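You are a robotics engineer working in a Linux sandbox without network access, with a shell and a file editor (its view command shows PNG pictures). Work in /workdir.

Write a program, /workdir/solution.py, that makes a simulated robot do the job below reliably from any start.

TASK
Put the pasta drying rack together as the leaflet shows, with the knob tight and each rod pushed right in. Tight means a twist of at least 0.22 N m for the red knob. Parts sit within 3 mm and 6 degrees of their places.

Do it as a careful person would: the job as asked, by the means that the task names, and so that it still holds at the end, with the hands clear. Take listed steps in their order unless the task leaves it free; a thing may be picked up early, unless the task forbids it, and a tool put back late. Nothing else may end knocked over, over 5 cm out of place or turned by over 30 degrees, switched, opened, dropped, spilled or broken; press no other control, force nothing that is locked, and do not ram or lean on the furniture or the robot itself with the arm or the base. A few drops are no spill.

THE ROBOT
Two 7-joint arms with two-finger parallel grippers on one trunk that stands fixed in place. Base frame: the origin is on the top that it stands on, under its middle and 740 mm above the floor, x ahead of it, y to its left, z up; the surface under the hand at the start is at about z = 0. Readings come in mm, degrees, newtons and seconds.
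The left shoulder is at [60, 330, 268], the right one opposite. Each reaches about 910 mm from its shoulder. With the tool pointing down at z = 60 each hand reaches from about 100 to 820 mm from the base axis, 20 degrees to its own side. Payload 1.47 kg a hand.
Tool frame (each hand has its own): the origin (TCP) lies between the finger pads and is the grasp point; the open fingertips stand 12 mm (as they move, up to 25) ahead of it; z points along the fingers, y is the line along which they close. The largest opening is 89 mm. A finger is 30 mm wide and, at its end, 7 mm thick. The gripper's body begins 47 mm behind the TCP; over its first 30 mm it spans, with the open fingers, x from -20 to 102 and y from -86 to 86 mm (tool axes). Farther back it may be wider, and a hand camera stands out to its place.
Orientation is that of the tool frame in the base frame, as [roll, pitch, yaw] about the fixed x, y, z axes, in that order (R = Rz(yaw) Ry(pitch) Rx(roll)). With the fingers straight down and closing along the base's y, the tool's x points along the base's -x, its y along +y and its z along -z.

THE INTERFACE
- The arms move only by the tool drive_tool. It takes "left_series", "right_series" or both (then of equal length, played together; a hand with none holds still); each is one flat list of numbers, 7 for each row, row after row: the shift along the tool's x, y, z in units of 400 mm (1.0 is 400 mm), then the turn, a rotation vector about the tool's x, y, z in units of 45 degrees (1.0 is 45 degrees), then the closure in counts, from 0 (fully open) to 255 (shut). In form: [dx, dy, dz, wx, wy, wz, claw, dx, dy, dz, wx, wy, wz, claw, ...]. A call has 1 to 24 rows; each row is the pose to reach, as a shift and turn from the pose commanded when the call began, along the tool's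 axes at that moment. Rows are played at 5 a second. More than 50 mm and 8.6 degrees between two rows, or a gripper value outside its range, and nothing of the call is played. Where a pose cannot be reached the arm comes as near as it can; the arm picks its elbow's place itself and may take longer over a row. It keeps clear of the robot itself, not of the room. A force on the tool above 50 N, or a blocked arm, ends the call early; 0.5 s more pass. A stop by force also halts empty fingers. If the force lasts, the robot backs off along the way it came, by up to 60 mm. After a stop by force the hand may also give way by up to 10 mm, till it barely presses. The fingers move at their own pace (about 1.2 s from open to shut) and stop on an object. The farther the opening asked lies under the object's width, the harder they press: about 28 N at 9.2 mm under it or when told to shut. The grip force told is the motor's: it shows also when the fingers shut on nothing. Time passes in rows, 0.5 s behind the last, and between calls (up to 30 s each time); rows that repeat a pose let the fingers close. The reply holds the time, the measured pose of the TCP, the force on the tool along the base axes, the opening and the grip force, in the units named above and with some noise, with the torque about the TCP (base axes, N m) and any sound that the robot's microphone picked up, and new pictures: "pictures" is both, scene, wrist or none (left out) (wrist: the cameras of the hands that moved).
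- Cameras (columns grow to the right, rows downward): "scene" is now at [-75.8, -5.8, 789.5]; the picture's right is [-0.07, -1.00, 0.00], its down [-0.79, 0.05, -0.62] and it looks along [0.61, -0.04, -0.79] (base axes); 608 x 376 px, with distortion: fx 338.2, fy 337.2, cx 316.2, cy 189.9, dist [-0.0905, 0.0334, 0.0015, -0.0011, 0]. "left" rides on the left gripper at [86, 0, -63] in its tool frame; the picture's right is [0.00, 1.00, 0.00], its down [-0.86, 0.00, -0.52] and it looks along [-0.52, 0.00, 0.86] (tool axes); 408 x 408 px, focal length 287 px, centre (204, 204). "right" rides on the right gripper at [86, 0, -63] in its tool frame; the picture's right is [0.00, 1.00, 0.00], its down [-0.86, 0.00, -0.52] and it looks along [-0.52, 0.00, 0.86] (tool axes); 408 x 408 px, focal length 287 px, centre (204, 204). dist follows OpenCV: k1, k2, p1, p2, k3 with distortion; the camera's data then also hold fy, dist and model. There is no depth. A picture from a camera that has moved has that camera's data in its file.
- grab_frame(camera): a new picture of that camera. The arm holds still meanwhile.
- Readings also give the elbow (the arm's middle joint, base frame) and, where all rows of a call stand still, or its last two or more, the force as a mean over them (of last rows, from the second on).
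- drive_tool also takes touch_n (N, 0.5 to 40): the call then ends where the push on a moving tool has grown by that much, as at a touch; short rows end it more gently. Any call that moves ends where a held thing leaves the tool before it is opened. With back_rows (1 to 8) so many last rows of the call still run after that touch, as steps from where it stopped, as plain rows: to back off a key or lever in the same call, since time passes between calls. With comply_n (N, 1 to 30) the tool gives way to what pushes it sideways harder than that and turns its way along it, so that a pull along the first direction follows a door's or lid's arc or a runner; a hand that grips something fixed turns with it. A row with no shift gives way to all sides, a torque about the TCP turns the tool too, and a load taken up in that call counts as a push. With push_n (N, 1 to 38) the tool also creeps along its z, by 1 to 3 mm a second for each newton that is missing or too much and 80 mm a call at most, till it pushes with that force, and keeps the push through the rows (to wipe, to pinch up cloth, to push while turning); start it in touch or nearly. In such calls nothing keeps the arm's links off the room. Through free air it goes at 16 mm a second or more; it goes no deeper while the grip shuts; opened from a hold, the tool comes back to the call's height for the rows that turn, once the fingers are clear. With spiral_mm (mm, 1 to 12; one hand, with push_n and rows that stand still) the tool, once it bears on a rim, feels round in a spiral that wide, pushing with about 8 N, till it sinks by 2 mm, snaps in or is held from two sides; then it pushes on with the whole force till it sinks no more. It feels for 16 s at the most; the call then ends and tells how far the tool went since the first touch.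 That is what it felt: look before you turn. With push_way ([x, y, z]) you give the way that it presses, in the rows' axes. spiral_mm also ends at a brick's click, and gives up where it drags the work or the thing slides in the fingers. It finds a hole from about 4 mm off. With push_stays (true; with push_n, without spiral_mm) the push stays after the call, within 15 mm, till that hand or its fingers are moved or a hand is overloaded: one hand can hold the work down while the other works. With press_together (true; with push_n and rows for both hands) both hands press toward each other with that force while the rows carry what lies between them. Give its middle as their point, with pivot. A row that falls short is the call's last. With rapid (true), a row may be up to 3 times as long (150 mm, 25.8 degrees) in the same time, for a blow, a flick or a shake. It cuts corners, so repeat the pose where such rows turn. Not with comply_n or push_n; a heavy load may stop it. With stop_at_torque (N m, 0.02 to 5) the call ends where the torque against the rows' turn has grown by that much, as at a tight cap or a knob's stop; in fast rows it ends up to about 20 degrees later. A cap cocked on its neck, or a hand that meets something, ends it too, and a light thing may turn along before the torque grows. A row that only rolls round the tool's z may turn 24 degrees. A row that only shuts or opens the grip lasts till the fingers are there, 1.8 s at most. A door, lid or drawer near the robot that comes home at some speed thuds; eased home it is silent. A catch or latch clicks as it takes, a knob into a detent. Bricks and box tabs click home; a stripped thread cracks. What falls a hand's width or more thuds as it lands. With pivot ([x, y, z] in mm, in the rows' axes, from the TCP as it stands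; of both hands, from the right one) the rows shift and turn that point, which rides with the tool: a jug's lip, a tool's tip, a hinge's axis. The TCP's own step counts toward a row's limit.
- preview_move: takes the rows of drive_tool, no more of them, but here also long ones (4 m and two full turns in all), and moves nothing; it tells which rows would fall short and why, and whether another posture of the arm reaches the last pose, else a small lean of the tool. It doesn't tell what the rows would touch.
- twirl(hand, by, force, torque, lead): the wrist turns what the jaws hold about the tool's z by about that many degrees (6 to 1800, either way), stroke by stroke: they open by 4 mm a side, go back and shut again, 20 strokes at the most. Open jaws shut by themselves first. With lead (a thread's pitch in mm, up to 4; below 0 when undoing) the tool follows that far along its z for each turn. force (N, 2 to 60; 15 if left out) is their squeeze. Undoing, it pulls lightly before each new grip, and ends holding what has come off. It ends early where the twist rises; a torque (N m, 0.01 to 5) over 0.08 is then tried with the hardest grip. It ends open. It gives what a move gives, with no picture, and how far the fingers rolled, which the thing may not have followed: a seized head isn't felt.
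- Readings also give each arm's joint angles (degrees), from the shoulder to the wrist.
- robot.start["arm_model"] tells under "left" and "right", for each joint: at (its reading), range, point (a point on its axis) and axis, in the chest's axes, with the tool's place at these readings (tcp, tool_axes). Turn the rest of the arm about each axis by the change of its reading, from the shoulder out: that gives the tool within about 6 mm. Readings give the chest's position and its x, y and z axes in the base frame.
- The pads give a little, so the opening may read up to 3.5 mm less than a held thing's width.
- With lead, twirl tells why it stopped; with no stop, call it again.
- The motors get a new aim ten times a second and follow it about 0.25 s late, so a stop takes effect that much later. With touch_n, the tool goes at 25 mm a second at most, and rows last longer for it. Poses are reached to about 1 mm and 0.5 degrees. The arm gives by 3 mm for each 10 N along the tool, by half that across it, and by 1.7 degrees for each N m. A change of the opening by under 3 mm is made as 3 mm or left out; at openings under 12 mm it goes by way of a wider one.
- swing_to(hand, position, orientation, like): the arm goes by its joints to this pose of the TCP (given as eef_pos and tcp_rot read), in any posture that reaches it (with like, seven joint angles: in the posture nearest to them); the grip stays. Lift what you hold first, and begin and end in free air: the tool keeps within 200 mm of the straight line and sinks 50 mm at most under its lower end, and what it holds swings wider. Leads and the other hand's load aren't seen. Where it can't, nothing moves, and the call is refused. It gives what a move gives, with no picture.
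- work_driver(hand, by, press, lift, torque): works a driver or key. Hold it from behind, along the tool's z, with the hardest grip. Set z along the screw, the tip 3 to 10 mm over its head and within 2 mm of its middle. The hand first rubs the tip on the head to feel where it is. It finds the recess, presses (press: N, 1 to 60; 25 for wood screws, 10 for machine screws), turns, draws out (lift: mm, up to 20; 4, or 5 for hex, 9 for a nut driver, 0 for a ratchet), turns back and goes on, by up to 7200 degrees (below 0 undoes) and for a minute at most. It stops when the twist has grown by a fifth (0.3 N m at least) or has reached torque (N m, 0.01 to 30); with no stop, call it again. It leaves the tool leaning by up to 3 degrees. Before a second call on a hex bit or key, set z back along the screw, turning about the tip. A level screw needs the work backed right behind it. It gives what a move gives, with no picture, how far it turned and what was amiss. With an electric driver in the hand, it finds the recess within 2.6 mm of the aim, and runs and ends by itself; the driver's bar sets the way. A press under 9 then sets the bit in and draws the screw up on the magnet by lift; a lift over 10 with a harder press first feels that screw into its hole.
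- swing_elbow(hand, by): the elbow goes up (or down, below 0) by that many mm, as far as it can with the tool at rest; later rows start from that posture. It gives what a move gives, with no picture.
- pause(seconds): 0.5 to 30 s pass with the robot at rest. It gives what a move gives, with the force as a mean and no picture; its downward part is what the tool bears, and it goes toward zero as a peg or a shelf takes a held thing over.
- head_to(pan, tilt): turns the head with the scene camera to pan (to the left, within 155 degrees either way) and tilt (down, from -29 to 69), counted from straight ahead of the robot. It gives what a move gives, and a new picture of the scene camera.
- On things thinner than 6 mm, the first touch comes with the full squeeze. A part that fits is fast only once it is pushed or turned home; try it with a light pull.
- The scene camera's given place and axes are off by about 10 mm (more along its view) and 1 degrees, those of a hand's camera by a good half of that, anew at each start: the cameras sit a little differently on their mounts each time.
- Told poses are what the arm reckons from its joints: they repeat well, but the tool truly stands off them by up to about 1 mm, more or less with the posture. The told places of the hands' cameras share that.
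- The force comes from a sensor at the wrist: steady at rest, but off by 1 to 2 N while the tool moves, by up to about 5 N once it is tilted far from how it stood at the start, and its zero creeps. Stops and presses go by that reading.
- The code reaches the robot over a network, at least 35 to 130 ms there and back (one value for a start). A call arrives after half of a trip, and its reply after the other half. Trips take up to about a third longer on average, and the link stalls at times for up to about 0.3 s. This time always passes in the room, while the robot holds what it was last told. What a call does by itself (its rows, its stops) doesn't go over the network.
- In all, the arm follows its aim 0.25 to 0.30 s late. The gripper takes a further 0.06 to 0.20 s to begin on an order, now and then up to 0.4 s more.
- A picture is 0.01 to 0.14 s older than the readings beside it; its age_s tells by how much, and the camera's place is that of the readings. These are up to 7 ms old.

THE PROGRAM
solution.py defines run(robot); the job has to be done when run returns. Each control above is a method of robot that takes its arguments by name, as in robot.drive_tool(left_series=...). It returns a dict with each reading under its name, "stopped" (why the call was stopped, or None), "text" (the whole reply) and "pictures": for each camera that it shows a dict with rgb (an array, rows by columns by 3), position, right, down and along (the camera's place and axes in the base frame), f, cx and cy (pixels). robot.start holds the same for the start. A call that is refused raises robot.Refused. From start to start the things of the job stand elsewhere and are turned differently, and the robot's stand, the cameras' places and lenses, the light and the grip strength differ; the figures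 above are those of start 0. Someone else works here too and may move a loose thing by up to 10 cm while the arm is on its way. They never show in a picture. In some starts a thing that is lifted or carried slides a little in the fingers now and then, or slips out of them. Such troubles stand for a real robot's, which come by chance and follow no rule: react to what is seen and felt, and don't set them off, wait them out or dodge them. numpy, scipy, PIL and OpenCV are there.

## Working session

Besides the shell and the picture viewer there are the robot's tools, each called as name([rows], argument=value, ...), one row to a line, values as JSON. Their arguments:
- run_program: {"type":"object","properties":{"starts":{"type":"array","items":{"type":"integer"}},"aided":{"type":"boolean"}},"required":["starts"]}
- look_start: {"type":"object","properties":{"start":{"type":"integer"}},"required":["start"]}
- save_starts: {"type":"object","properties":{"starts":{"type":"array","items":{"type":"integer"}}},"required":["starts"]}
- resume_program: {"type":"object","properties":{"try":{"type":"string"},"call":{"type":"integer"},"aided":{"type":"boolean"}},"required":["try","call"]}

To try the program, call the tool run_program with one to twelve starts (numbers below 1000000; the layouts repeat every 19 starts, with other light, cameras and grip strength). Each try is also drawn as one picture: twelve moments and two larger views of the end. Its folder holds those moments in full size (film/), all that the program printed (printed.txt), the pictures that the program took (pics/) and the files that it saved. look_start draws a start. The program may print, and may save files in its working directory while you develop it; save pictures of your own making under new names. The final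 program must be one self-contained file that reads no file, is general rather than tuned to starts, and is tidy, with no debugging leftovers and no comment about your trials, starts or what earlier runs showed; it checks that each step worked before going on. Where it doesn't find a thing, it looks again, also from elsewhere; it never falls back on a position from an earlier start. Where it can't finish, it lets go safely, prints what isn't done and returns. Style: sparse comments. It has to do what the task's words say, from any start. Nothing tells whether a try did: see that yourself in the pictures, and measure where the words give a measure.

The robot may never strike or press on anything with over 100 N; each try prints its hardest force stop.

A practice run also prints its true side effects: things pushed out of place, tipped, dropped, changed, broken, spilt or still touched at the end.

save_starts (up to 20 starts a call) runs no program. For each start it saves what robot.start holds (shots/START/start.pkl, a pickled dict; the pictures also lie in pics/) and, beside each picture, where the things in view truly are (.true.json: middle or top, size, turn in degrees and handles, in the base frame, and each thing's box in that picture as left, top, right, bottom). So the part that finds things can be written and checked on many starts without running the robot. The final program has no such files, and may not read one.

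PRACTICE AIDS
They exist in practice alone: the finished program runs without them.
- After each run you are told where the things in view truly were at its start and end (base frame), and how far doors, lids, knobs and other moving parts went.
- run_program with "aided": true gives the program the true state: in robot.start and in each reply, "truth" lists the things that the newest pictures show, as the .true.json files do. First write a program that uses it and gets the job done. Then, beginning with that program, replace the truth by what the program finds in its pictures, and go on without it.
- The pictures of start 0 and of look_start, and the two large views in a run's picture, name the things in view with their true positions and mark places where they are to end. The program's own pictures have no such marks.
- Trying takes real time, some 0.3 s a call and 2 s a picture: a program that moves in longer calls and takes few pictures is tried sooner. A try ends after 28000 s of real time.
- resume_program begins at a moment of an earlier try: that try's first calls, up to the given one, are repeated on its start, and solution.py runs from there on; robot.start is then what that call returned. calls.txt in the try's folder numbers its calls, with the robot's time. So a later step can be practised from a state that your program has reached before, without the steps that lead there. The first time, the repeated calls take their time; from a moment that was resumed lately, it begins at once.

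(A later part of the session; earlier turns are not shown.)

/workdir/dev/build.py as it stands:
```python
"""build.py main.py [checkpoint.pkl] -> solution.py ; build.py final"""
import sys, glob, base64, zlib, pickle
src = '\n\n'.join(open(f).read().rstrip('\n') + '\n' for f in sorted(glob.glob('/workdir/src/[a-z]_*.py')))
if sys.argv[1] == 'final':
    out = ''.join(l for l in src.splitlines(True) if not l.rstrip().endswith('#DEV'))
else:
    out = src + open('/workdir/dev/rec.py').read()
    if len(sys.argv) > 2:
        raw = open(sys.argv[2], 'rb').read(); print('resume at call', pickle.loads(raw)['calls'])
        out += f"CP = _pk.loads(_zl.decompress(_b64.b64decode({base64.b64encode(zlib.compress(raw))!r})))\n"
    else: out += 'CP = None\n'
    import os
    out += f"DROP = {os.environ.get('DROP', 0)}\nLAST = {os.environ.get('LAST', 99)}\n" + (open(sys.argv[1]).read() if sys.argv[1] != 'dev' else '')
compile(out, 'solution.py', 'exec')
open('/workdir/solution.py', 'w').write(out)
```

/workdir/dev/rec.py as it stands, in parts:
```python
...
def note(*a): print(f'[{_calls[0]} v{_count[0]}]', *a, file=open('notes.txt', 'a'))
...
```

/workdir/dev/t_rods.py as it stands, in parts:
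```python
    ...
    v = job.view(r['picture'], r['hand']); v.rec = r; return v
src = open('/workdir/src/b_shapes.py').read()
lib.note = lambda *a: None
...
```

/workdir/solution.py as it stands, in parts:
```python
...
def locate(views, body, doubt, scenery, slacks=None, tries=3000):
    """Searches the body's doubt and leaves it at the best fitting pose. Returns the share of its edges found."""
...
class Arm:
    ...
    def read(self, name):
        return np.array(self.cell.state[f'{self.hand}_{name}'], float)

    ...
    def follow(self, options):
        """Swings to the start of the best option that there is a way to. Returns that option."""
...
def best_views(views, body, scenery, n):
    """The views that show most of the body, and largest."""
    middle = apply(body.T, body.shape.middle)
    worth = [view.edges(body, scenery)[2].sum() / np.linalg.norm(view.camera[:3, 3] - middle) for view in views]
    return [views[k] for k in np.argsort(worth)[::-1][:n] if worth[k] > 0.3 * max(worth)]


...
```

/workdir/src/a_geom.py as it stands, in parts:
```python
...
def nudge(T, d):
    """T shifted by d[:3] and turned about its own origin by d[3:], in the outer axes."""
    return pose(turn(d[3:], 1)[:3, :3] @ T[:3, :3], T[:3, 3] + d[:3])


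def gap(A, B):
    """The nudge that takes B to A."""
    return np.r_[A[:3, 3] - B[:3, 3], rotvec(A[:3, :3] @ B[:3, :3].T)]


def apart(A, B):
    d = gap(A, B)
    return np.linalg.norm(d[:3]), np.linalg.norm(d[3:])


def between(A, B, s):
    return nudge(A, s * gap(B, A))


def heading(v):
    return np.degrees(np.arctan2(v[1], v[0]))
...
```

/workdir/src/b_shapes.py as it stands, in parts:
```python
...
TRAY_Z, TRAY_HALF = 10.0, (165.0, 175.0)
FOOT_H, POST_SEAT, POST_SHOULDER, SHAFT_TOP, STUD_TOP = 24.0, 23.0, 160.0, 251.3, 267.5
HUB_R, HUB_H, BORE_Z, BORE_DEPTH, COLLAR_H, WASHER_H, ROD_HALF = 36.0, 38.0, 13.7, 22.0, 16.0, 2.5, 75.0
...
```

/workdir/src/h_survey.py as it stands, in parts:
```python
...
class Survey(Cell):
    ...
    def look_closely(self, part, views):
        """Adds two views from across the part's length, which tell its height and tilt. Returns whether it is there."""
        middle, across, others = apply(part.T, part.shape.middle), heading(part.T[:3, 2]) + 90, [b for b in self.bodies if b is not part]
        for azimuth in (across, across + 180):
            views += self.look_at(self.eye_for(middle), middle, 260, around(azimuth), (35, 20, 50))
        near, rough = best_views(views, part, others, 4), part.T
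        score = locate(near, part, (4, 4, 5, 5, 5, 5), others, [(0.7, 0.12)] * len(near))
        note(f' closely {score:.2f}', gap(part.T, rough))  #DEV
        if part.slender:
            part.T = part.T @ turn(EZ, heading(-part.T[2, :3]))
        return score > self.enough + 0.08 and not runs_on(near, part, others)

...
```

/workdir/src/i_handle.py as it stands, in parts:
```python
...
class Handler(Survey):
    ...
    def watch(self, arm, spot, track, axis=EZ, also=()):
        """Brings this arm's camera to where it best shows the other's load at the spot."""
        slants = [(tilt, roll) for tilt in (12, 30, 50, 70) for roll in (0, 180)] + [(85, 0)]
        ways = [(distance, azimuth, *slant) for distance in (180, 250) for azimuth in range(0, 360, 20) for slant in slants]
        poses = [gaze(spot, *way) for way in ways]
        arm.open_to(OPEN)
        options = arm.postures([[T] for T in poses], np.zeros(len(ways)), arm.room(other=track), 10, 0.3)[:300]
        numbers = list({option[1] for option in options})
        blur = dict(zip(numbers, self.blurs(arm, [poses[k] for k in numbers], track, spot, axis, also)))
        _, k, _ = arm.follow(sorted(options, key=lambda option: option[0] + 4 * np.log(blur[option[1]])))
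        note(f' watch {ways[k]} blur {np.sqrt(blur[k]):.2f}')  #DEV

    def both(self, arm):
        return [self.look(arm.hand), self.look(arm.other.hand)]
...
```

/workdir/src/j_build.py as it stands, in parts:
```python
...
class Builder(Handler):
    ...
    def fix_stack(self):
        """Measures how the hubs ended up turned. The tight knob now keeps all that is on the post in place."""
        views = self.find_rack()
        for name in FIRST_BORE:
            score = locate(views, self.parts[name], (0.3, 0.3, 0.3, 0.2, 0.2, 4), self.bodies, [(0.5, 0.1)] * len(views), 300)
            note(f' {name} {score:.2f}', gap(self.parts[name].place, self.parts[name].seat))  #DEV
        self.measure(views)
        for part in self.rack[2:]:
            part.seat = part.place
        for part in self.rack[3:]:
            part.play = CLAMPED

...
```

```bash
cd /workdir; cat src/c_vision.py
```

```text
# ---------------------------------------------------------------- seeing

Support = namedtuple('Support', 'share visible')


class Sight:
    """A camera's pose and lens, and where the robot stands in its way."""

    def __init__(self, lens, camera, hand, tools, screens, balls):
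        self.camera, self.hand, self.tools, self.screens, self.balls = camera, hand, tools, screens, balls
        self.focal = np.array([lens['f'], lens.get('fy', lens['f'])])
        self.centre = np.array([lens['cx'], lens['cy']]) - 0.5
        self.dist = np.array(lens.get('dist', np.zeros(5)), float)
        self.size = np.array(np.shape(lens['rgb'])[1::-1])

    def project(self, points, camera=None):
        """Pixels of the points, and which of them fall inside the picture."""
        q = apply(inv(self.camera if camera is None else camera), points)
        xy = q[..., :2] / np.maximum(q[..., 2:], 1)
        r2 = (xy ** 2).sum(-1, keepdims=True)
        if self.dist.any():
            k1, k2, p1, p2, _ = self.dist
            skew = 2 * xy.prod(-1, keepdims=True) * [p1, p2] + (r2 + 2 * xy ** 2) * [p2, p1]
            xy = xy * (1 + k1 * r2 + k2 * r2 ** 2) + skew
        uv = self.centre + self.focal * xy
        return uv, (q[..., 2] > 20) & (r2[..., 0] < 2.5) & (uv > 3).all(-1) & (uv < self.size - 4).all(-1)

    def hidden(self, points, bodies, eye):
        hidden = np.zeros(len(points), bool)
        rays = points - eye
        length = np.linalg.norm(rays, axis=1)
        rays = rays / length[:, None]

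        def crossed(centre, radius):
            along = np.clip(rays @ (centre - eye), 0, length)
            return np.linalg.norm(eye + along[:, None] * rays - centre, axis=1) < radius

        for shape, T in self.screens + [(b.shape, b.at(self.tools)) for b in bodies]:
            near = ~hidden & crossed(apply(T, shape.middle), shape.radius)
            if near.any():
                hidden[near] = shape.hides(apply(inv(T), points[near]), apply(inv(T), eye))
        for ball in self.balls:
            if self.project(ball[:3])[1] or np.linalg.norm(ball[:3] - eye) < 8 * ball[3]:
                hidden |= crossed(ball[:3], ball[3])
        return hidden

    def edges(self, body, scenery, camera=None):
        """The body's edge samples that can be seen and told apart: points, directions, weights, numbers."""
        camera = self.camera if camera is None else camera
        T = body.at(self.tools)
        points, ways, weights, numbers = body.shape.samples(apply(inv(T), camera[:3, 3]))
        points, ways = apply(T, points), ways @ T[:3, :3].T
        uv, keep = self.project(points, camera)
        tangents = self.project(points + ways, camera)[0] - uv
        scale = np.linalg.norm(tangents, axis=1)
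        keep &= scale > 0.2 * np.median(scale)
        keep[keep] = ~self.hidden(points[keep], [body] + [b for b in scenery if b is not body], camera[:3, 3])
        k = np.flatnonzero(keep)
        t = tangents[k] / scale[k, None]
        offsets = uv[k][:, None] - uv[k]
        across = np.abs(offsets[..., 0] * t[:, 1, None] - offsets[..., 1] * t[:, 0, None])
        twin = (across < 2.2) & (np.abs(offsets).max(2) < 5) & (np.abs(t @ t.T) > 0.9) & (numbers[k][:, None] != numbers[k])
        return points[k], ways[k], weights[k] * np.where(twin.any(1), 0.15, 1), numbers[k]

    def sharpness(self, body, scenery, spot):
        """How well the body's edges round the spot would fix its place (an information matrix)."""
        points, ways, weights, numbers = self.edges(body, scenery)
        rays = points - self.camera[:3, 3]
        slopes = np.cross(rays, ways)
        slopes *= (self.focal[0] / np.linalg.norm(slopes, axis=1) / np.linalg.norm(rays, axis=1))[:, None]
        weights = weights * np.exp(-((points - spot) ** 2).sum(1) / 70 ** 2) / (0.4 + 0.04 * np.bincount(numbers)[numbers])
        return slopes.T @ (slopes * weights[:, None])


class View(Sight):
    """A picture, with its edges in light and in hue."""

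    def __init__(self, picture, *where):
        super().__init__(picture, *where)
        self.rgb = np.asarray(picture['rgb'])
        image = cv2.GaussianBlur(self.rgb.astype(np.float32), (0, 0), 0.65)
        grey = image.mean(2)
        hue = cv2.GaussianBlur((image - grey[..., None]) / (grey[..., None] + 12), (0, 0), 0.5)
        self.light = cv2.GaussianBlur(grey, (0, 0), 1.5) + 30
        self.gx, self.gy = (np.dstack([1.7 * cv2.Scharr(grey, -1, *d), 3 * self.light[..., None] * cv2.Scharr(hue, -1, *d)]) / 32
                            for d in ((1, 0), (0, 1)))
        grain = np.dstack([(self.gx ** 2 - self.gy ** 2).sum(2), 2 * (self.gx * self.gy).sum(2)])
        grain = cv2.GaussianBlur(grain, (0, 0), 0.6)
        # Edge direction as a doubled angle; the length nears 1 on any clear edge.
        self.grain = grain / (np.linalg.norm(grain, axis=2) + (0.06 * self.light) ** 2)[:, :, None]

    def nearest_edges(self, uv, tangents, reach):
        """For each sample: how far along its normal the picture's edge lies, and how clear that is."""
        normals = tangents[:, ::-1] * [-1, 1]
        steps = np.arange(-reach - 0.5, reach + 0.6, 0.5)
        gx = gy = 0
        for aside in (-1.2, 0, 1.2):
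            at = ((uv + aside * tangents)[:, None] + steps[:, None] * normals[:, None]).astype(np.float32)
            gx = gx + cv2.remap(self.gx, at, None, cv2.INTER_CUBIC) / 3
            gy = gy + cv2.remap(self.gy, at, None, cv2.INTER_CUBIC) / 3
        across = np.linalg.norm(gx * normals[:, 0, None, None] + gy * normals[:, 1, None, None], axis=2)
        along = np.linalg.norm(gx * tangents[:, 0, None, None] + gy * tangents[:, 1, None, None], axis=2)
        light = cv2.remap(self.light, uv[:, None].astype(np.float32), None, cv2.INTER_LINEAR)
        contrast = (np.maximum(across - along, 0) / np.maximum(light, 30))[:, 1:-1]
        peak = (across[:, 1:-1] >= across[:, :-2]) & (across[:, 1:-1] > across[:, 2:])
        clear = peak * contrast ** 2 / (contrast ** 2 + 0.03 ** 2)
        best = (clear * contrast ** 0.3 * np.exp(-(steps[1:-1] / reach) ** 2)).argmax(1)
        rows = np.arange(len(best))
        a, b, c = (across[rows, best + k] for k in range(3))
        fine = np.clip(0.25 * (a - c) / np.minimum(a - 2 * b + c, -1e-6), -0.5, 0.5)
        return steps[best + 1] + fine, clear[rows, best]

    def match(self, body, scenery, reach, camera=None):
        """Pixel offsets of the body's edges, their clarity and weights, and their slopes against a shift of the point."""
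        camera = self.camera if camera is None else camera
        points, ways, weights, numbers = self.edges(body, scenery, camera)
        if len(points) < 4:
            return None
        uv = self.project(points, camera)[0]
        tangents = self.project(points + 0.1 * ways, camera)[0] - uv
        tangents /= np.linalg.norm(tangents, axis=1)[:, None]
        offsets, clear = self.nearest_edges(uv, tangents, reach)
        normals = tangents[:, ::-1] * [-1, 1]
        slopes = np.column_stack([((self.project(points + 0.1 * e, camera)[0] - uv) * normals).sum(1) / 0.1 for e in np.eye(3)])
        return points, offsets, clear, weights, numbers, slopes

    def tint(self, body, scenery):
        """Redness, yellowness and lightness (against its surroundings) of the body's lit side, if most of it shows."""
        T = body.at(self.tools)
        points = apply(T, body.shape.skin[::len(body.shape.skin) // 300 + 1])
        uv, keep = self.project(points)
        keep[keep] = ~self.hidden(points[keep], [b for b in scenery if b is not body], self.camera[:3, 3])
        if keep.mean() < 0.5:
            return None
        inner = np.zeros(self.rgb.shape[:2], np.uint8)
        cv2.fillConvexPoly(inner, cv2.convexHull(np.round(uv[keep]).astype(np.int32)), 1)
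        around = cv2.dilate(inner, np.ones((21, 21))) > cv2.dilate(inner, np.ones((5, 5)))
        pixels = self.rgb[cv2.erode(inner, np.ones((3, 3))) > 0] + 1.0
        if len(pixels) < 12:
            return None
        r, g, b = np.log(np.median(pixels[pixels.sum(1) >= np.median(pixels.sum(1))], 0))
        return np.array([r - g, g - b, r - np.log(np.percentile(self.rgb[around, 0], 75) + 1.0)])


def hinge_of(body, T):
    """The frame that a body's doubt is given in: the tool's, its own if mounted, else upright at its middle."""
    return np.eye(4) if body.hand else T if body.base else shift(*apply(T, body.shape.middle))


def swung(T, d, hinge):
    return hinge @ nudge(np.eye(4), d) @ inv(hinge) @ T


def twist_rows(slopes, arms, R):
    """Slopes against a shift and a turn, both given in the axes R."""
    return np.c_[slopes @ R, np.radians(np.cross(arms, slopes)) @ R]


def support(views, body, scenery, cameras=None):
    """The share of the body's visible edges that the pictures show, and how much edge is visible."""
    found = total = 0.0
    for k, view in enumerate(views):
        seen = view.match(body, scenery, 2, None if cameras is None else cameras[k])
        if seen:
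            _, offsets, clear, weights, _, _ = seen
            found += (weights * clear * np.exp(-offsets ** 2)).sum()
            total += weights.sum()
    return Support(found / (total + 4), total)


def fit(views, doubts, scenery, slacks=None, reaches=(4, 3, 2, 2), priors=None, mounts=None, starts=None):
    """Moves the bodies in doubts (body: six deviations) till their edges lie on the pictures' edges.

    A mounted body moves with its base, which comes before it. A slack (mm, degrees) lets a view's
    camera stand off its told pose; a list of starts for the cameras is left at their fitted poses.
    With mounts (hand: camera in the tool frame) those are corrected too. Returns each body's support."""
    bodies, given = list(doubts), priors or {}
    bases = [bodies.index(b.base) if b.base in doubts else None for b in bodies]
    slacks = [(0.3, 0.06)] * len(views) if slacks is None else slacks
    spread = np.concatenate([doubts[b] for b in bodies] + [np.repeat(s, 3) for s in slacks] + [np.repeat((8, 1), 3)] * 2)
    state, priors, hinges = np.zeros((len(spread) // 6, 6)), [], []
    for k, (body, base) in enumerate(zip(bodies, bases)):
        priors.append(given.get(body, body.T) if base is None else priors[base] @ body.seat)
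        hinges.append(hinge_of(body, priors[k]))
        own = body.T if base is None else priors[base] @ body.place
        state[k] = gap(inv(hinges[k]) @ own @ inv(priors[k]) @ hinges[k], np.eye(4))
    for j, camera in enumerate(starts or []):
        state[len(bodies) + j] = gap(camera, views[j].camera)

    def cameras():
        return [nudge(v.camera if mounts is None else v.tools[v.hand] @ nudge(mounts[v.hand], state[HANDS.index(v.hand) - 2]),
                      state[len(bodies) + j]) for j, v in enumerate(views)]

    for reach in reaches:
        rows, offsets, weights, groups = [], [], [], []
        for j, (view, camera) in enumerate(zip(views, cameras())):
            for k, body in enumerate(bodies):
                seen = view.match(body, scenery, reach, camera)
                if seen is None:
                    continue
                points, offset, clear, weight, numbers, slopes = seen
                J = np.zeros((len(points),) + state.shape)
                while k is not None:
                    hinge = view.tools[body.hand] if body.hand else hinges[k]
                    J[:, k] = twist_rows(slopes, points - apply(hinge, state[k, :3]), hinge[:3, :3])
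                    k = bases[k]
                J[:, len(bodies) + j] = -twist_rows(slopes, points - camera[:3, 3], np.eye(3))
                if mounts is not None:
                    J[:, HANDS.index(view.hand) - 2] = -twist_rows(slopes, points - camera[:3, 3], view.tools[view.hand][:3, :3])
                rows.append(J.reshape(len(points), -1))
                offsets.append(offset)
                weights.append(clear * weight)
                groups.append(numbers + 1000 * len(groups))
        if not rows:
            break
        J, offsets, weights = np.concatenate(rows), np.concatenate(offsets), np.concatenate(weights)
        groups = np.unique(np.concatenate(groups), return_inverse=True)[1]
        member = csr_matrix((np.ones(len(groups)), (groups, np.arange(len(groups)))))
        step, scale = np.zeros(state.size), reach / 4
        for _ in range(4):
            w = weights / (1 + ((offsets - J @ step) / scale) ** 2) ** 1.5 / scale ** 2
            # Each edge as a whole may seem shifted by a fraction of a pixel.
            shared, shared_offset = member @ (J * w[:, None]), member @ (w * offsets)
            share = 1 / (member @ w + 1 / 0.2 ** 2)
            H = J.T @ (J * w[:, None]) - shared.T @ (shared * share[:, None]) + np.diag(spread ** -2.0)
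            step = np.linalg.solve(H, J.T @ (w * offsets) - shared.T @ (share * shared_offset) - state.ravel() / spread ** 2)
        state += step.reshape(-1, 6)
        for k, (body, base) in enumerate(zip(bodies, bases)):
            T = swung(priors[k], state[k], hinges[k])
            body.T = T if base is None else body.base.T @ inv(priors[base]) @ T
    found = {body: support(views, body, scenery, cameras()) for body in bodies}
    if starts:
        starts[:] = cameras()
    if mounts is not None:
        for k, hand in enumerate(HANDS):
            mounts[hand] = nudge(mounts[hand], state[k - 2])
        for view in views:
            view.camera = view.tools[view.hand] @ mounts[view.hand]
    return found


def hunt(views, body, doubt, scenery, tries=3000, keep=4, riders=()):
    """Poses within the doubt where the edges of the body and its riders run roughly along the pictures', best first."""
    rng = np.random.default_rng(1)
    hinge, doubt = hinge_of(body, body.T), np.asarray(doubt, float)
    outlines = []
    for view in views:
        points, ways, weights, _ = map(np.concatenate, zip(*(view.edges(b, scenery) for b in (body, *riders))))
        k = rng.permutation(len(points))[:110 + 25 * len(riders)]
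        outer = view.tools[body.hand] if body.hand else hinge
        if len(k) > 3:
            outlines.append((view, inv(outer) @ view.camera, apply(inv(outer), points[k]), ways[k] @ outer[:3, :3], weights[k]))
    if not outlines:
        return [body.T]

    def rate(moves, blur):
        R = Rotation.from_rotvec(moves[:, 3:], degrees=True).as_matrix().transpose(0, 2, 1)
        total = -0.01 * ((moves / doubt) ** 2).sum(1) * sum(o[4].sum() for o in outlines) / 6
        for view, camera, points, ways, weights in outlines:
            moved = points @ R + moves[:, None, :3]
            uv = view.project(moved, camera)[0]
            t = view.project(moved + ways @ R, camera)[0] - uv
            grain = cv2.remap(cv2.GaussianBlur(view.grain, (0, 0), blur), uv.astype(np.float32), None, cv2.INTER_LINEAR)
            agree = (grain[..., 0] * (t[..., 1] ** 2 - t[..., 0] ** 2) - 2 * grain[..., 1] * t.prod(-1)) / ((t ** 2).sum(-1) + 1e-9)
            total += np.maximum(agree, -0.1) @ weights
        return total

    def distinct(moves, scores, n):
        lever = np.r_[np.ones(3), np.full(3, np.radians(body.shape.radius) / 2)]
        chosen = []
        for k in np.argsort(-scores)[:400]:
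            if len(chosen) < n and all(np.linalg.norm((moves[k] - m) * lever) > 2.5 for m in chosen):
                chosen.append(moves[k])
        return np.array(chosen)

    moves = rng.uniform(-1.8, 1.8, (tries, 6)) * doubt
    moves[0] = 0
    moves = distinct(moves, rate(moves, 2.5), 24)
    for blur, shrink in ((2.0, 0.35), (1.3, 0.18), (0.8, 0.08)):
        cloud = moves[:, None] + rng.normal(size=(len(moves), 50, 6)) * doubt * shrink * (np.arange(50) > 0)[:, None]
        scores = rate(cloud.reshape(-1, 6), blur).reshape(len(moves), -1)
        moves, scores = cloud[np.arange(len(moves)), scores.argmax(1)], scores.max(1)
    return [swung(body.T, d, hinge) for d in distinct(moves, scores, keep)]


def locate(views, body, doubt, scenery, slacks=None, tries=3000):
    """Searches the body's doubt and leaves it at the best fitting pose. Returns the share of its edges found."""
    prior, results = body.T, []
    for start in [prior] + hunt(views, body, doubt, scenery, tries):
        body.T = start
        score = fit(views, {body: doubt}, scenery, slacks, (3, 2, 2), {body: prior})[body].share
        results.append((score, body.T))
    score, body.T = max(results, key=lambda r: r[0])
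    return score


class Ground:
    """The views' edges laid flat on a grid at any height over table and trays, to search for shapes."""

    def __init__(self, views, area, cell, scenery=(), trays=()):
        self.cell, self.levels = cell, {}
        spans = [np.arange(low, high, cell) for low, high in zip(np.min(area, 0)[:2], np.max(area, 0)[:2])]
        self.points = np.dstack([*np.meshgrid(*spans, indexing='ij'), np.zeros((len(spans[0]), len(spans[1])))])
        self.points[..., 2] = floor_at(self.points, trays)
        coarse = self.points[::4, ::4] + 20 * EZ
        self.views = []
        for view in views:
            free = view.project(coarse)[1]
            free[free] = ~view.hidden(coarse[free], scenery, view.camera[:3, 3])
            free = cv2.resize(cv2.erode(free.astype(np.uint8), np.ones((3, 3))), self.points.shape[1::-1])
            if free.sum() > 50:
                i, j = np.nonzero(free)
                window = np.s_[i.min():i.max() + 2, j.min():j.max() + 2]
                self.views.append((view, window, free[window]))

    def level(self, z):
        if z not in self.levels:
            total, count = np.zeros(self.points.shape[:2] + (2,)), np.full(self.points.shape[:2], 1e-9)
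            for view, window, free in self.views:
                uv, inside = view.project(self.points[window] + z * EZ)
                grain = cv2.remap(view.grain, uv.astype(np.float32), None, cv2.INTER_LINEAR)
                angle = np.arctan2(grain[..., 1], grain[..., 0]) / 2
                normal = np.dstack([np.cos(angle), np.sin(angle)])
                dx, dy = np.gradient(view.project(self.points[window] * [1, 1, 0] + z * EZ)[0], axis=(0, 1))
                angle = 2 * np.arctan2((normal * dy).sum(2), (normal * dx).sum(2))
                weight = inside * free * np.abs(dx[..., 0] * dy[..., 1] - dx[..., 1] * dy[..., 0])
                total[window] += np.dstack([np.cos(angle), np.sin(angle)]) * (weight * np.linalg.norm(grain, axis=2))[..., None]
                count[window] += weight
            self.levels[z] = cv2.GaussianBlur((total / count[..., None]).astype(np.float32), (0, 0), 0.8)
        return self.levels[z]

    def scan(self, shape, rest, period, keep):
        """The best places for the shape lying as in rest, turned about the vertical: (score, pose)."""
        eye = apply(inv(rest), [0, 0, 3000])
        points, ways, weights, numbers = shape.samples(eye)
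        seen = ~shape.hides(points, eye)
        points, ways = apply(rest, points), ways @ rest[:3, :3].T
        seen &= (weights > 0.55) & (np.abs(ways[:, 2]) < 0.6)
        points, ways, numbers = points[seen], ways[seen], numbers[seen]
        weights = np.bincount(numbers)[numbers] ** -0.3
        heights = np.round(points[:, 2] / 5) * 5
        pad = int(np.linalg.norm(points[:, :2], axis=1).max() / self.cell) + 2
        m, n = self.points.shape[:2]
        best, best_yaw = np.full((m, n), -1.0, np.float32), np.zeros((m, n))
        layers = {z: np.pad(self.level(z), ((pad, pad), (pad, pad), (0, 0))).transpose(2, 0, 1).copy() for z in set(heights)}
        for yaw in np.linspace(0, period, max(1, int(np.radians(period) * pad / 1.6)), False):
            cells = np.round(apply(turn(EZ, yaw), points)[:, :2] / self.cell).astype(int) + pad
            angle = 2 * (np.arctan2(ways[:, 1], ways[:, 0]) + np.radians(yaw + 90))
            score = np.zeros((m, n), np.float32)
            for (i, j), z, a, w in zip(cells, heights, angle, weights / weights.sum()):
                for layer, factor in zip(layers[z], (np.cos(a), np.sin(a))):
                    cv2.scaleAdd(layer[i:i + m, j:j + n], w * factor, score, score)
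            best_yaw[score > best] = yaw
            best = np.maximum(best, score)
        i, j = np.nonzero(best >= cv2.dilate(best, np.ones((9, 9))))
        order = np.argsort(-best[i, j])[:keep]
        return [(best[a, b], upright(*self.points[a, b], best_yaw[a, b]) @ rest) for a, b in zip(i[order], j[order])]


def floor_at(points, trays):
    """The height of the table or tray under these points."""
    z = np.zeros(np.shape(points)[:-1])
    for tray in trays:
        z = np.where((np.abs(apply(inv(tray.T), points)[..., :2]) < TRAY_HALF).all(-1), TRAY_Z, z)
    return z
```

```bash
cd /workdir; python3 - <<'E'
def sub(p,a,b):
    s=open(p).read(); assert s.count(a)==1,(p,a,s.count(a)); open(p,'w').write(s.replace(a,b))
sub('src/a_geom.py','''def between(A, B, s):
    return nudge(A, s * gap(B, A))


''','')
sub('src/b_shapes.py','FOOT_H, POST_SEAT, POST_SHOULDER, SHAFT_TOP, STUD_TOP = 24.0, 23.0,','POST_SEAT, POST_SHOULDER, SHAFT_TOP, STUD_TOP = 23.0,')
sub('src/h_survey.py','''        near, rough = best_views(views, part, others, 4), part.T
''','''        near = best_views(views, part, others, 4)
        rough = part.T  #DEV
''')
sub('src/j_build.py','''            score = locate(views, self.parts[name], (0.3, 0.3, 0.3, 0.2, 0.2, 4), self.bodies, [(0.5, 0.1)] * len(views), 300)
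            note(f' {name} {score:.2f}', gap''','''            locate(views, self.parts[name], (0.3, 0.3, 0.3, 0.2, 0.2, 4), self.bodies, [(0.5, 0.1)] * len(views), 300)
            note(f' {name}', gap''')
sub('src/i_handle.py','''        _, k, _ = arm.follow(sorted(options, key=lambda option: option[0] + 4 * np.log(blur[option[1]])))
        note(f' watch {ways[k]} blur {np.sqrt(blur[k]):.2f}')  #DEV
''','''        arm.follow(sorted(options, key=lambda option: option[0] + 4 * np.log(blur[option[1]])))
        k = min(numbers, key=lambda k: sum(apart(poses[k], arm.T)))  #DEV
        note(f' watch {ways[k]} blur {np.sqrt(blur[k]):.2f}')  #DEV
''')
E
grep -n "between(\|FOOT_H" src/*.py dev/rec.py; cd dev; python3 build.py final; python3 lint.py; awk 'length>135{print FILENAME": "FNR": "length}' ../solution.py; cat rec.py; mkdir -p ../bak/ctx10a; cp ../src/*.py ../bak/ctx10a/
```

```text
undefined set()
2179 lines; over 130: 22 over 140: 5 max 146
../solution.py: 818: 139
../solution.py: 983: 136
../solution.py: 1023: 144
../solution.py: 1110: 136
../solution.py: 1318: 142
../solution.py: 1353: 137
../solution.py: 1515: 138
../solution.py: 1538: 137
../solution.py: 1601: 142
../solution.py: 1821: 137
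../solution.py: 2020: 136
../solution.py: 2064: 141
../solution.py: 2072: 146

# ---- development recorder
import pickle as _pk, time as _time, base64 as _b64, zlib as _zl
np.set_printoptions(precision=2, suppress=True, linewidth=200)
def note(*a): print(f'[{_calls[0]} v{_count[0]}]', *a, file=open('notes.txt', 'a'))
_view = Cell.view
_count = [0]; _calls = [0]; _last = [None]
def _rec_view(self, picture, hand=None):
    v = _view(self, picture, hand)
    v.number = _count[0]; _count[0] += 1
    _pk.dump(dict(picture=picture, hand=hand, state={k: x for k, x in self.state.items() if k not in ('pictures', 'text')}, mounts=dict(self.mounts),
                  bodies=[(b.name, b.T, b.hand) for b in self.bodies]), open(f'v{v.number:03d}.pkl', 'wb'))
    return v
Cell.view = _rec_view
_call = Cell.call
def _rec_call(self, name, **k):
    _calls[0] += 1
    try: r = _call(self, name, **k)
    except self.robot.Refused as e:
        _calls[0] -= 1; _count.append(0)
        note('REFUSED', name, str(e)[:200])
        _pk.dump(dict(name=name, args=k, state={a: x for a, x in self.state.items() if a not in ('pictures', 'text', 'truth')}), open(f'ref_{len(_count) - 1:02d}.pkl', 'wb'))
        raise
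    for line in r['text'].splitlines():
        if 'sound' in line or 'heard' in line or (line.startswith('stopped') and 'as much as was asked' not in line): note('   !', name, line[:200])
    if name == 'swing_to': _pk.dump(dict(args=k, before=_last[0]), open('swings.pkl', 'ab'))
    _last[0] = {a: x for a, x in self.state.items() if a not in ('pictures', 'text', 'truth', 'arm_model')}
    open('log.txt', 'a').write(f"{_calls[0]} {name} {({a: b for a, b in k.items() if 'series' not in a})} v{_count[0]}\n{r['text']}\n")
    return r
Cell.call = _rec_call
_PROPS = {'leaflet': leaflet_shape, 'tray': tray_shape, 'rails': lambda: props_shape((-42, 42), 4.5, 145, 29),
          'cradle': lambda: props_shape((50, 133), 6, 21, 38), 'pedestal': lambda: props_shape((0,), 6, 6, 18)}
def _plain(x): return isinstance(x, (int, float, str, bool, np.ndarray, type(None))) or isinstance(x, (list, tuple)) and not hasattr(x, '_fields') and all(map(_plain, x))
def checkpoint(job, name):
    d = dict(calls=_calls[0], mounts=job.mounts, claws={h: a.claw for h, a in job.arms.items()},
             state={k: x for k, x in job.state.items() if k not in ('pictures', 'text', 'truth')},
             bodies=[(b.name, {k: x for k, x in vars(b).items() if _plain(x) and k not in ('rests', 'twins', 'grasps', 'flips')} | {'base': b.base and b.base.name}) for b in job.bodies],
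             steps=[(s[0].__name__, *s[1:]) for s in job.done], filled={k: r.name for k, r in job.filled.items()})
    _pk.dump(d, open(f'cp_{name}.pkl', 'wb'))
def restore(cls, robot, d):
    class R:
        start = {**d['state'], **robot.start}
        def __getattr__(s, k): return getattr(robot, k)
    job = cls(R()); job.mounts = d['mounts']; _calls[0] = d['calls']
    for h, a in job.arms.items(): a.claw = d['claws'][h]
    old = {}
    for name, v in d['bodies']:
        b = job.parts.get(name) or (job.leaflet if name == 'leaflet' else Body(name, _PROPS[name]()))
        vars(b).update(v); job.bodies.append(b); b.base = job.parts.get(b.base)
        if 'T' in v: old[b] = vars(b).pop('T')
        if name == 'tray': job.trays.append(b)
    for b, T in old.items(): b.place = T if b.base is None else inv(old[b.base]) @ T
    if 'steps' in d:
        job.done = {(getattr(job, s[0]), *s[1:]) for s in d['steps']}; job.filled = {k: job.parts[n] for k, n in d['filled'].items()}
    else:
        job.done = {s for _, s in [p for p in job.pending() if 'pushing' not in p[0]][:d['extra'].get('done', 1)]}
        job.filled = {k: r for k, (h, B) in enumerate(BORES) for r in job.rods if r.base is job.parts[h] and np.allclose(r.seat, B @ DROOP)}
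    return job
_N = {'post': 'rack post', 'collar': 'red collar', 'washer': 'brass washer', 'knob': 'red knob'}
def truth_of(job, name):
    return [t for t in job.state.get('truth', []) if t['name'] == ('drying rod' if name.startswith('rod') else _N.get(name, name))]
def guarded(job, f):
    try: f()
    except Exception:
        checkpoint(job, 'crash'); raise

class _Enough(BaseException): pass
_t0 = _time.time()
def dev_job(job): return job if CP is None else restore(Builder, job.robot, CP)
def begin(job, name):
    n = len(job.done)
    note('==', n, name, f"t={job.state['t']:.0f} real={_time.time() - _t0:.0f} cpu={_time.process_time():.0f} rss={__import__('resource').getrusage(0).ru_maxrss >> 10}")
    if not job.dither: checkpoint(job, f'{n:02d}')
    if n >= LAST:
        job.clear_away = lambda: None
        raise _Enough
def mishap_note(job):
    import traceback, sys
    e = sys.exc_info()[1]
    note('MISHAP', repr(e), '|', job.state.get('stopped'), '|', ' < '.join(f.name for f in traceback.extract_tb(e.__traceback__)[::-1]))
    checkpoint(job, f'm{_calls[0]}')
_run = run
def run(robot):
    try: _run(robot)
    except _Enough: pass
    except Exception:
        import traceback
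        note(traceback.format_exc()); raise

# drop test: lets go of a carried part at a random moment
_act = Arm.act; _drop = {}
def _drop_act(self, name, **k):
    part = self.load
    if DROP and part:
        rng = _drop.setdefault('rng', np.random.default_rng(int(abs(self.cell.robot.start['left_eef_pos'][0]) * 1000) + int(_t0)))
        if part.name not in _drop: _drop[part.name] = int(rng.integers(2, 8)) if rng.uniform() < DROP * (0.7 if 'foot' in part.name else 1) else -1
        _drop[part.name] -= 1
        if _drop[part.name] == 0:
            note('DROPPING', part.name, 'from', part.at(self.cell.tools)[:3, 3])
            for claw in (int(255 * max(1 - (self.width + 12) / OPEN, 0)), 255):
                self.cell.call('drive_tool', **{f'{self.hand}_series': [0, 0, 0, 0, 0, 0, claw] * 2})
            self.check_hold()
    return _act(self, name, **k)
Arm.act = _drop_act
```

```bash
cd /workdir; python3 dev/build.py dev; tail -3 solution.py; df -h /workdir | tail -1; du -sh runs
```

```text
CP = None
DROP = 0
LAST = 99
/dev/vda        252G  6.2G   75G   8% /
4.7G	runs
```

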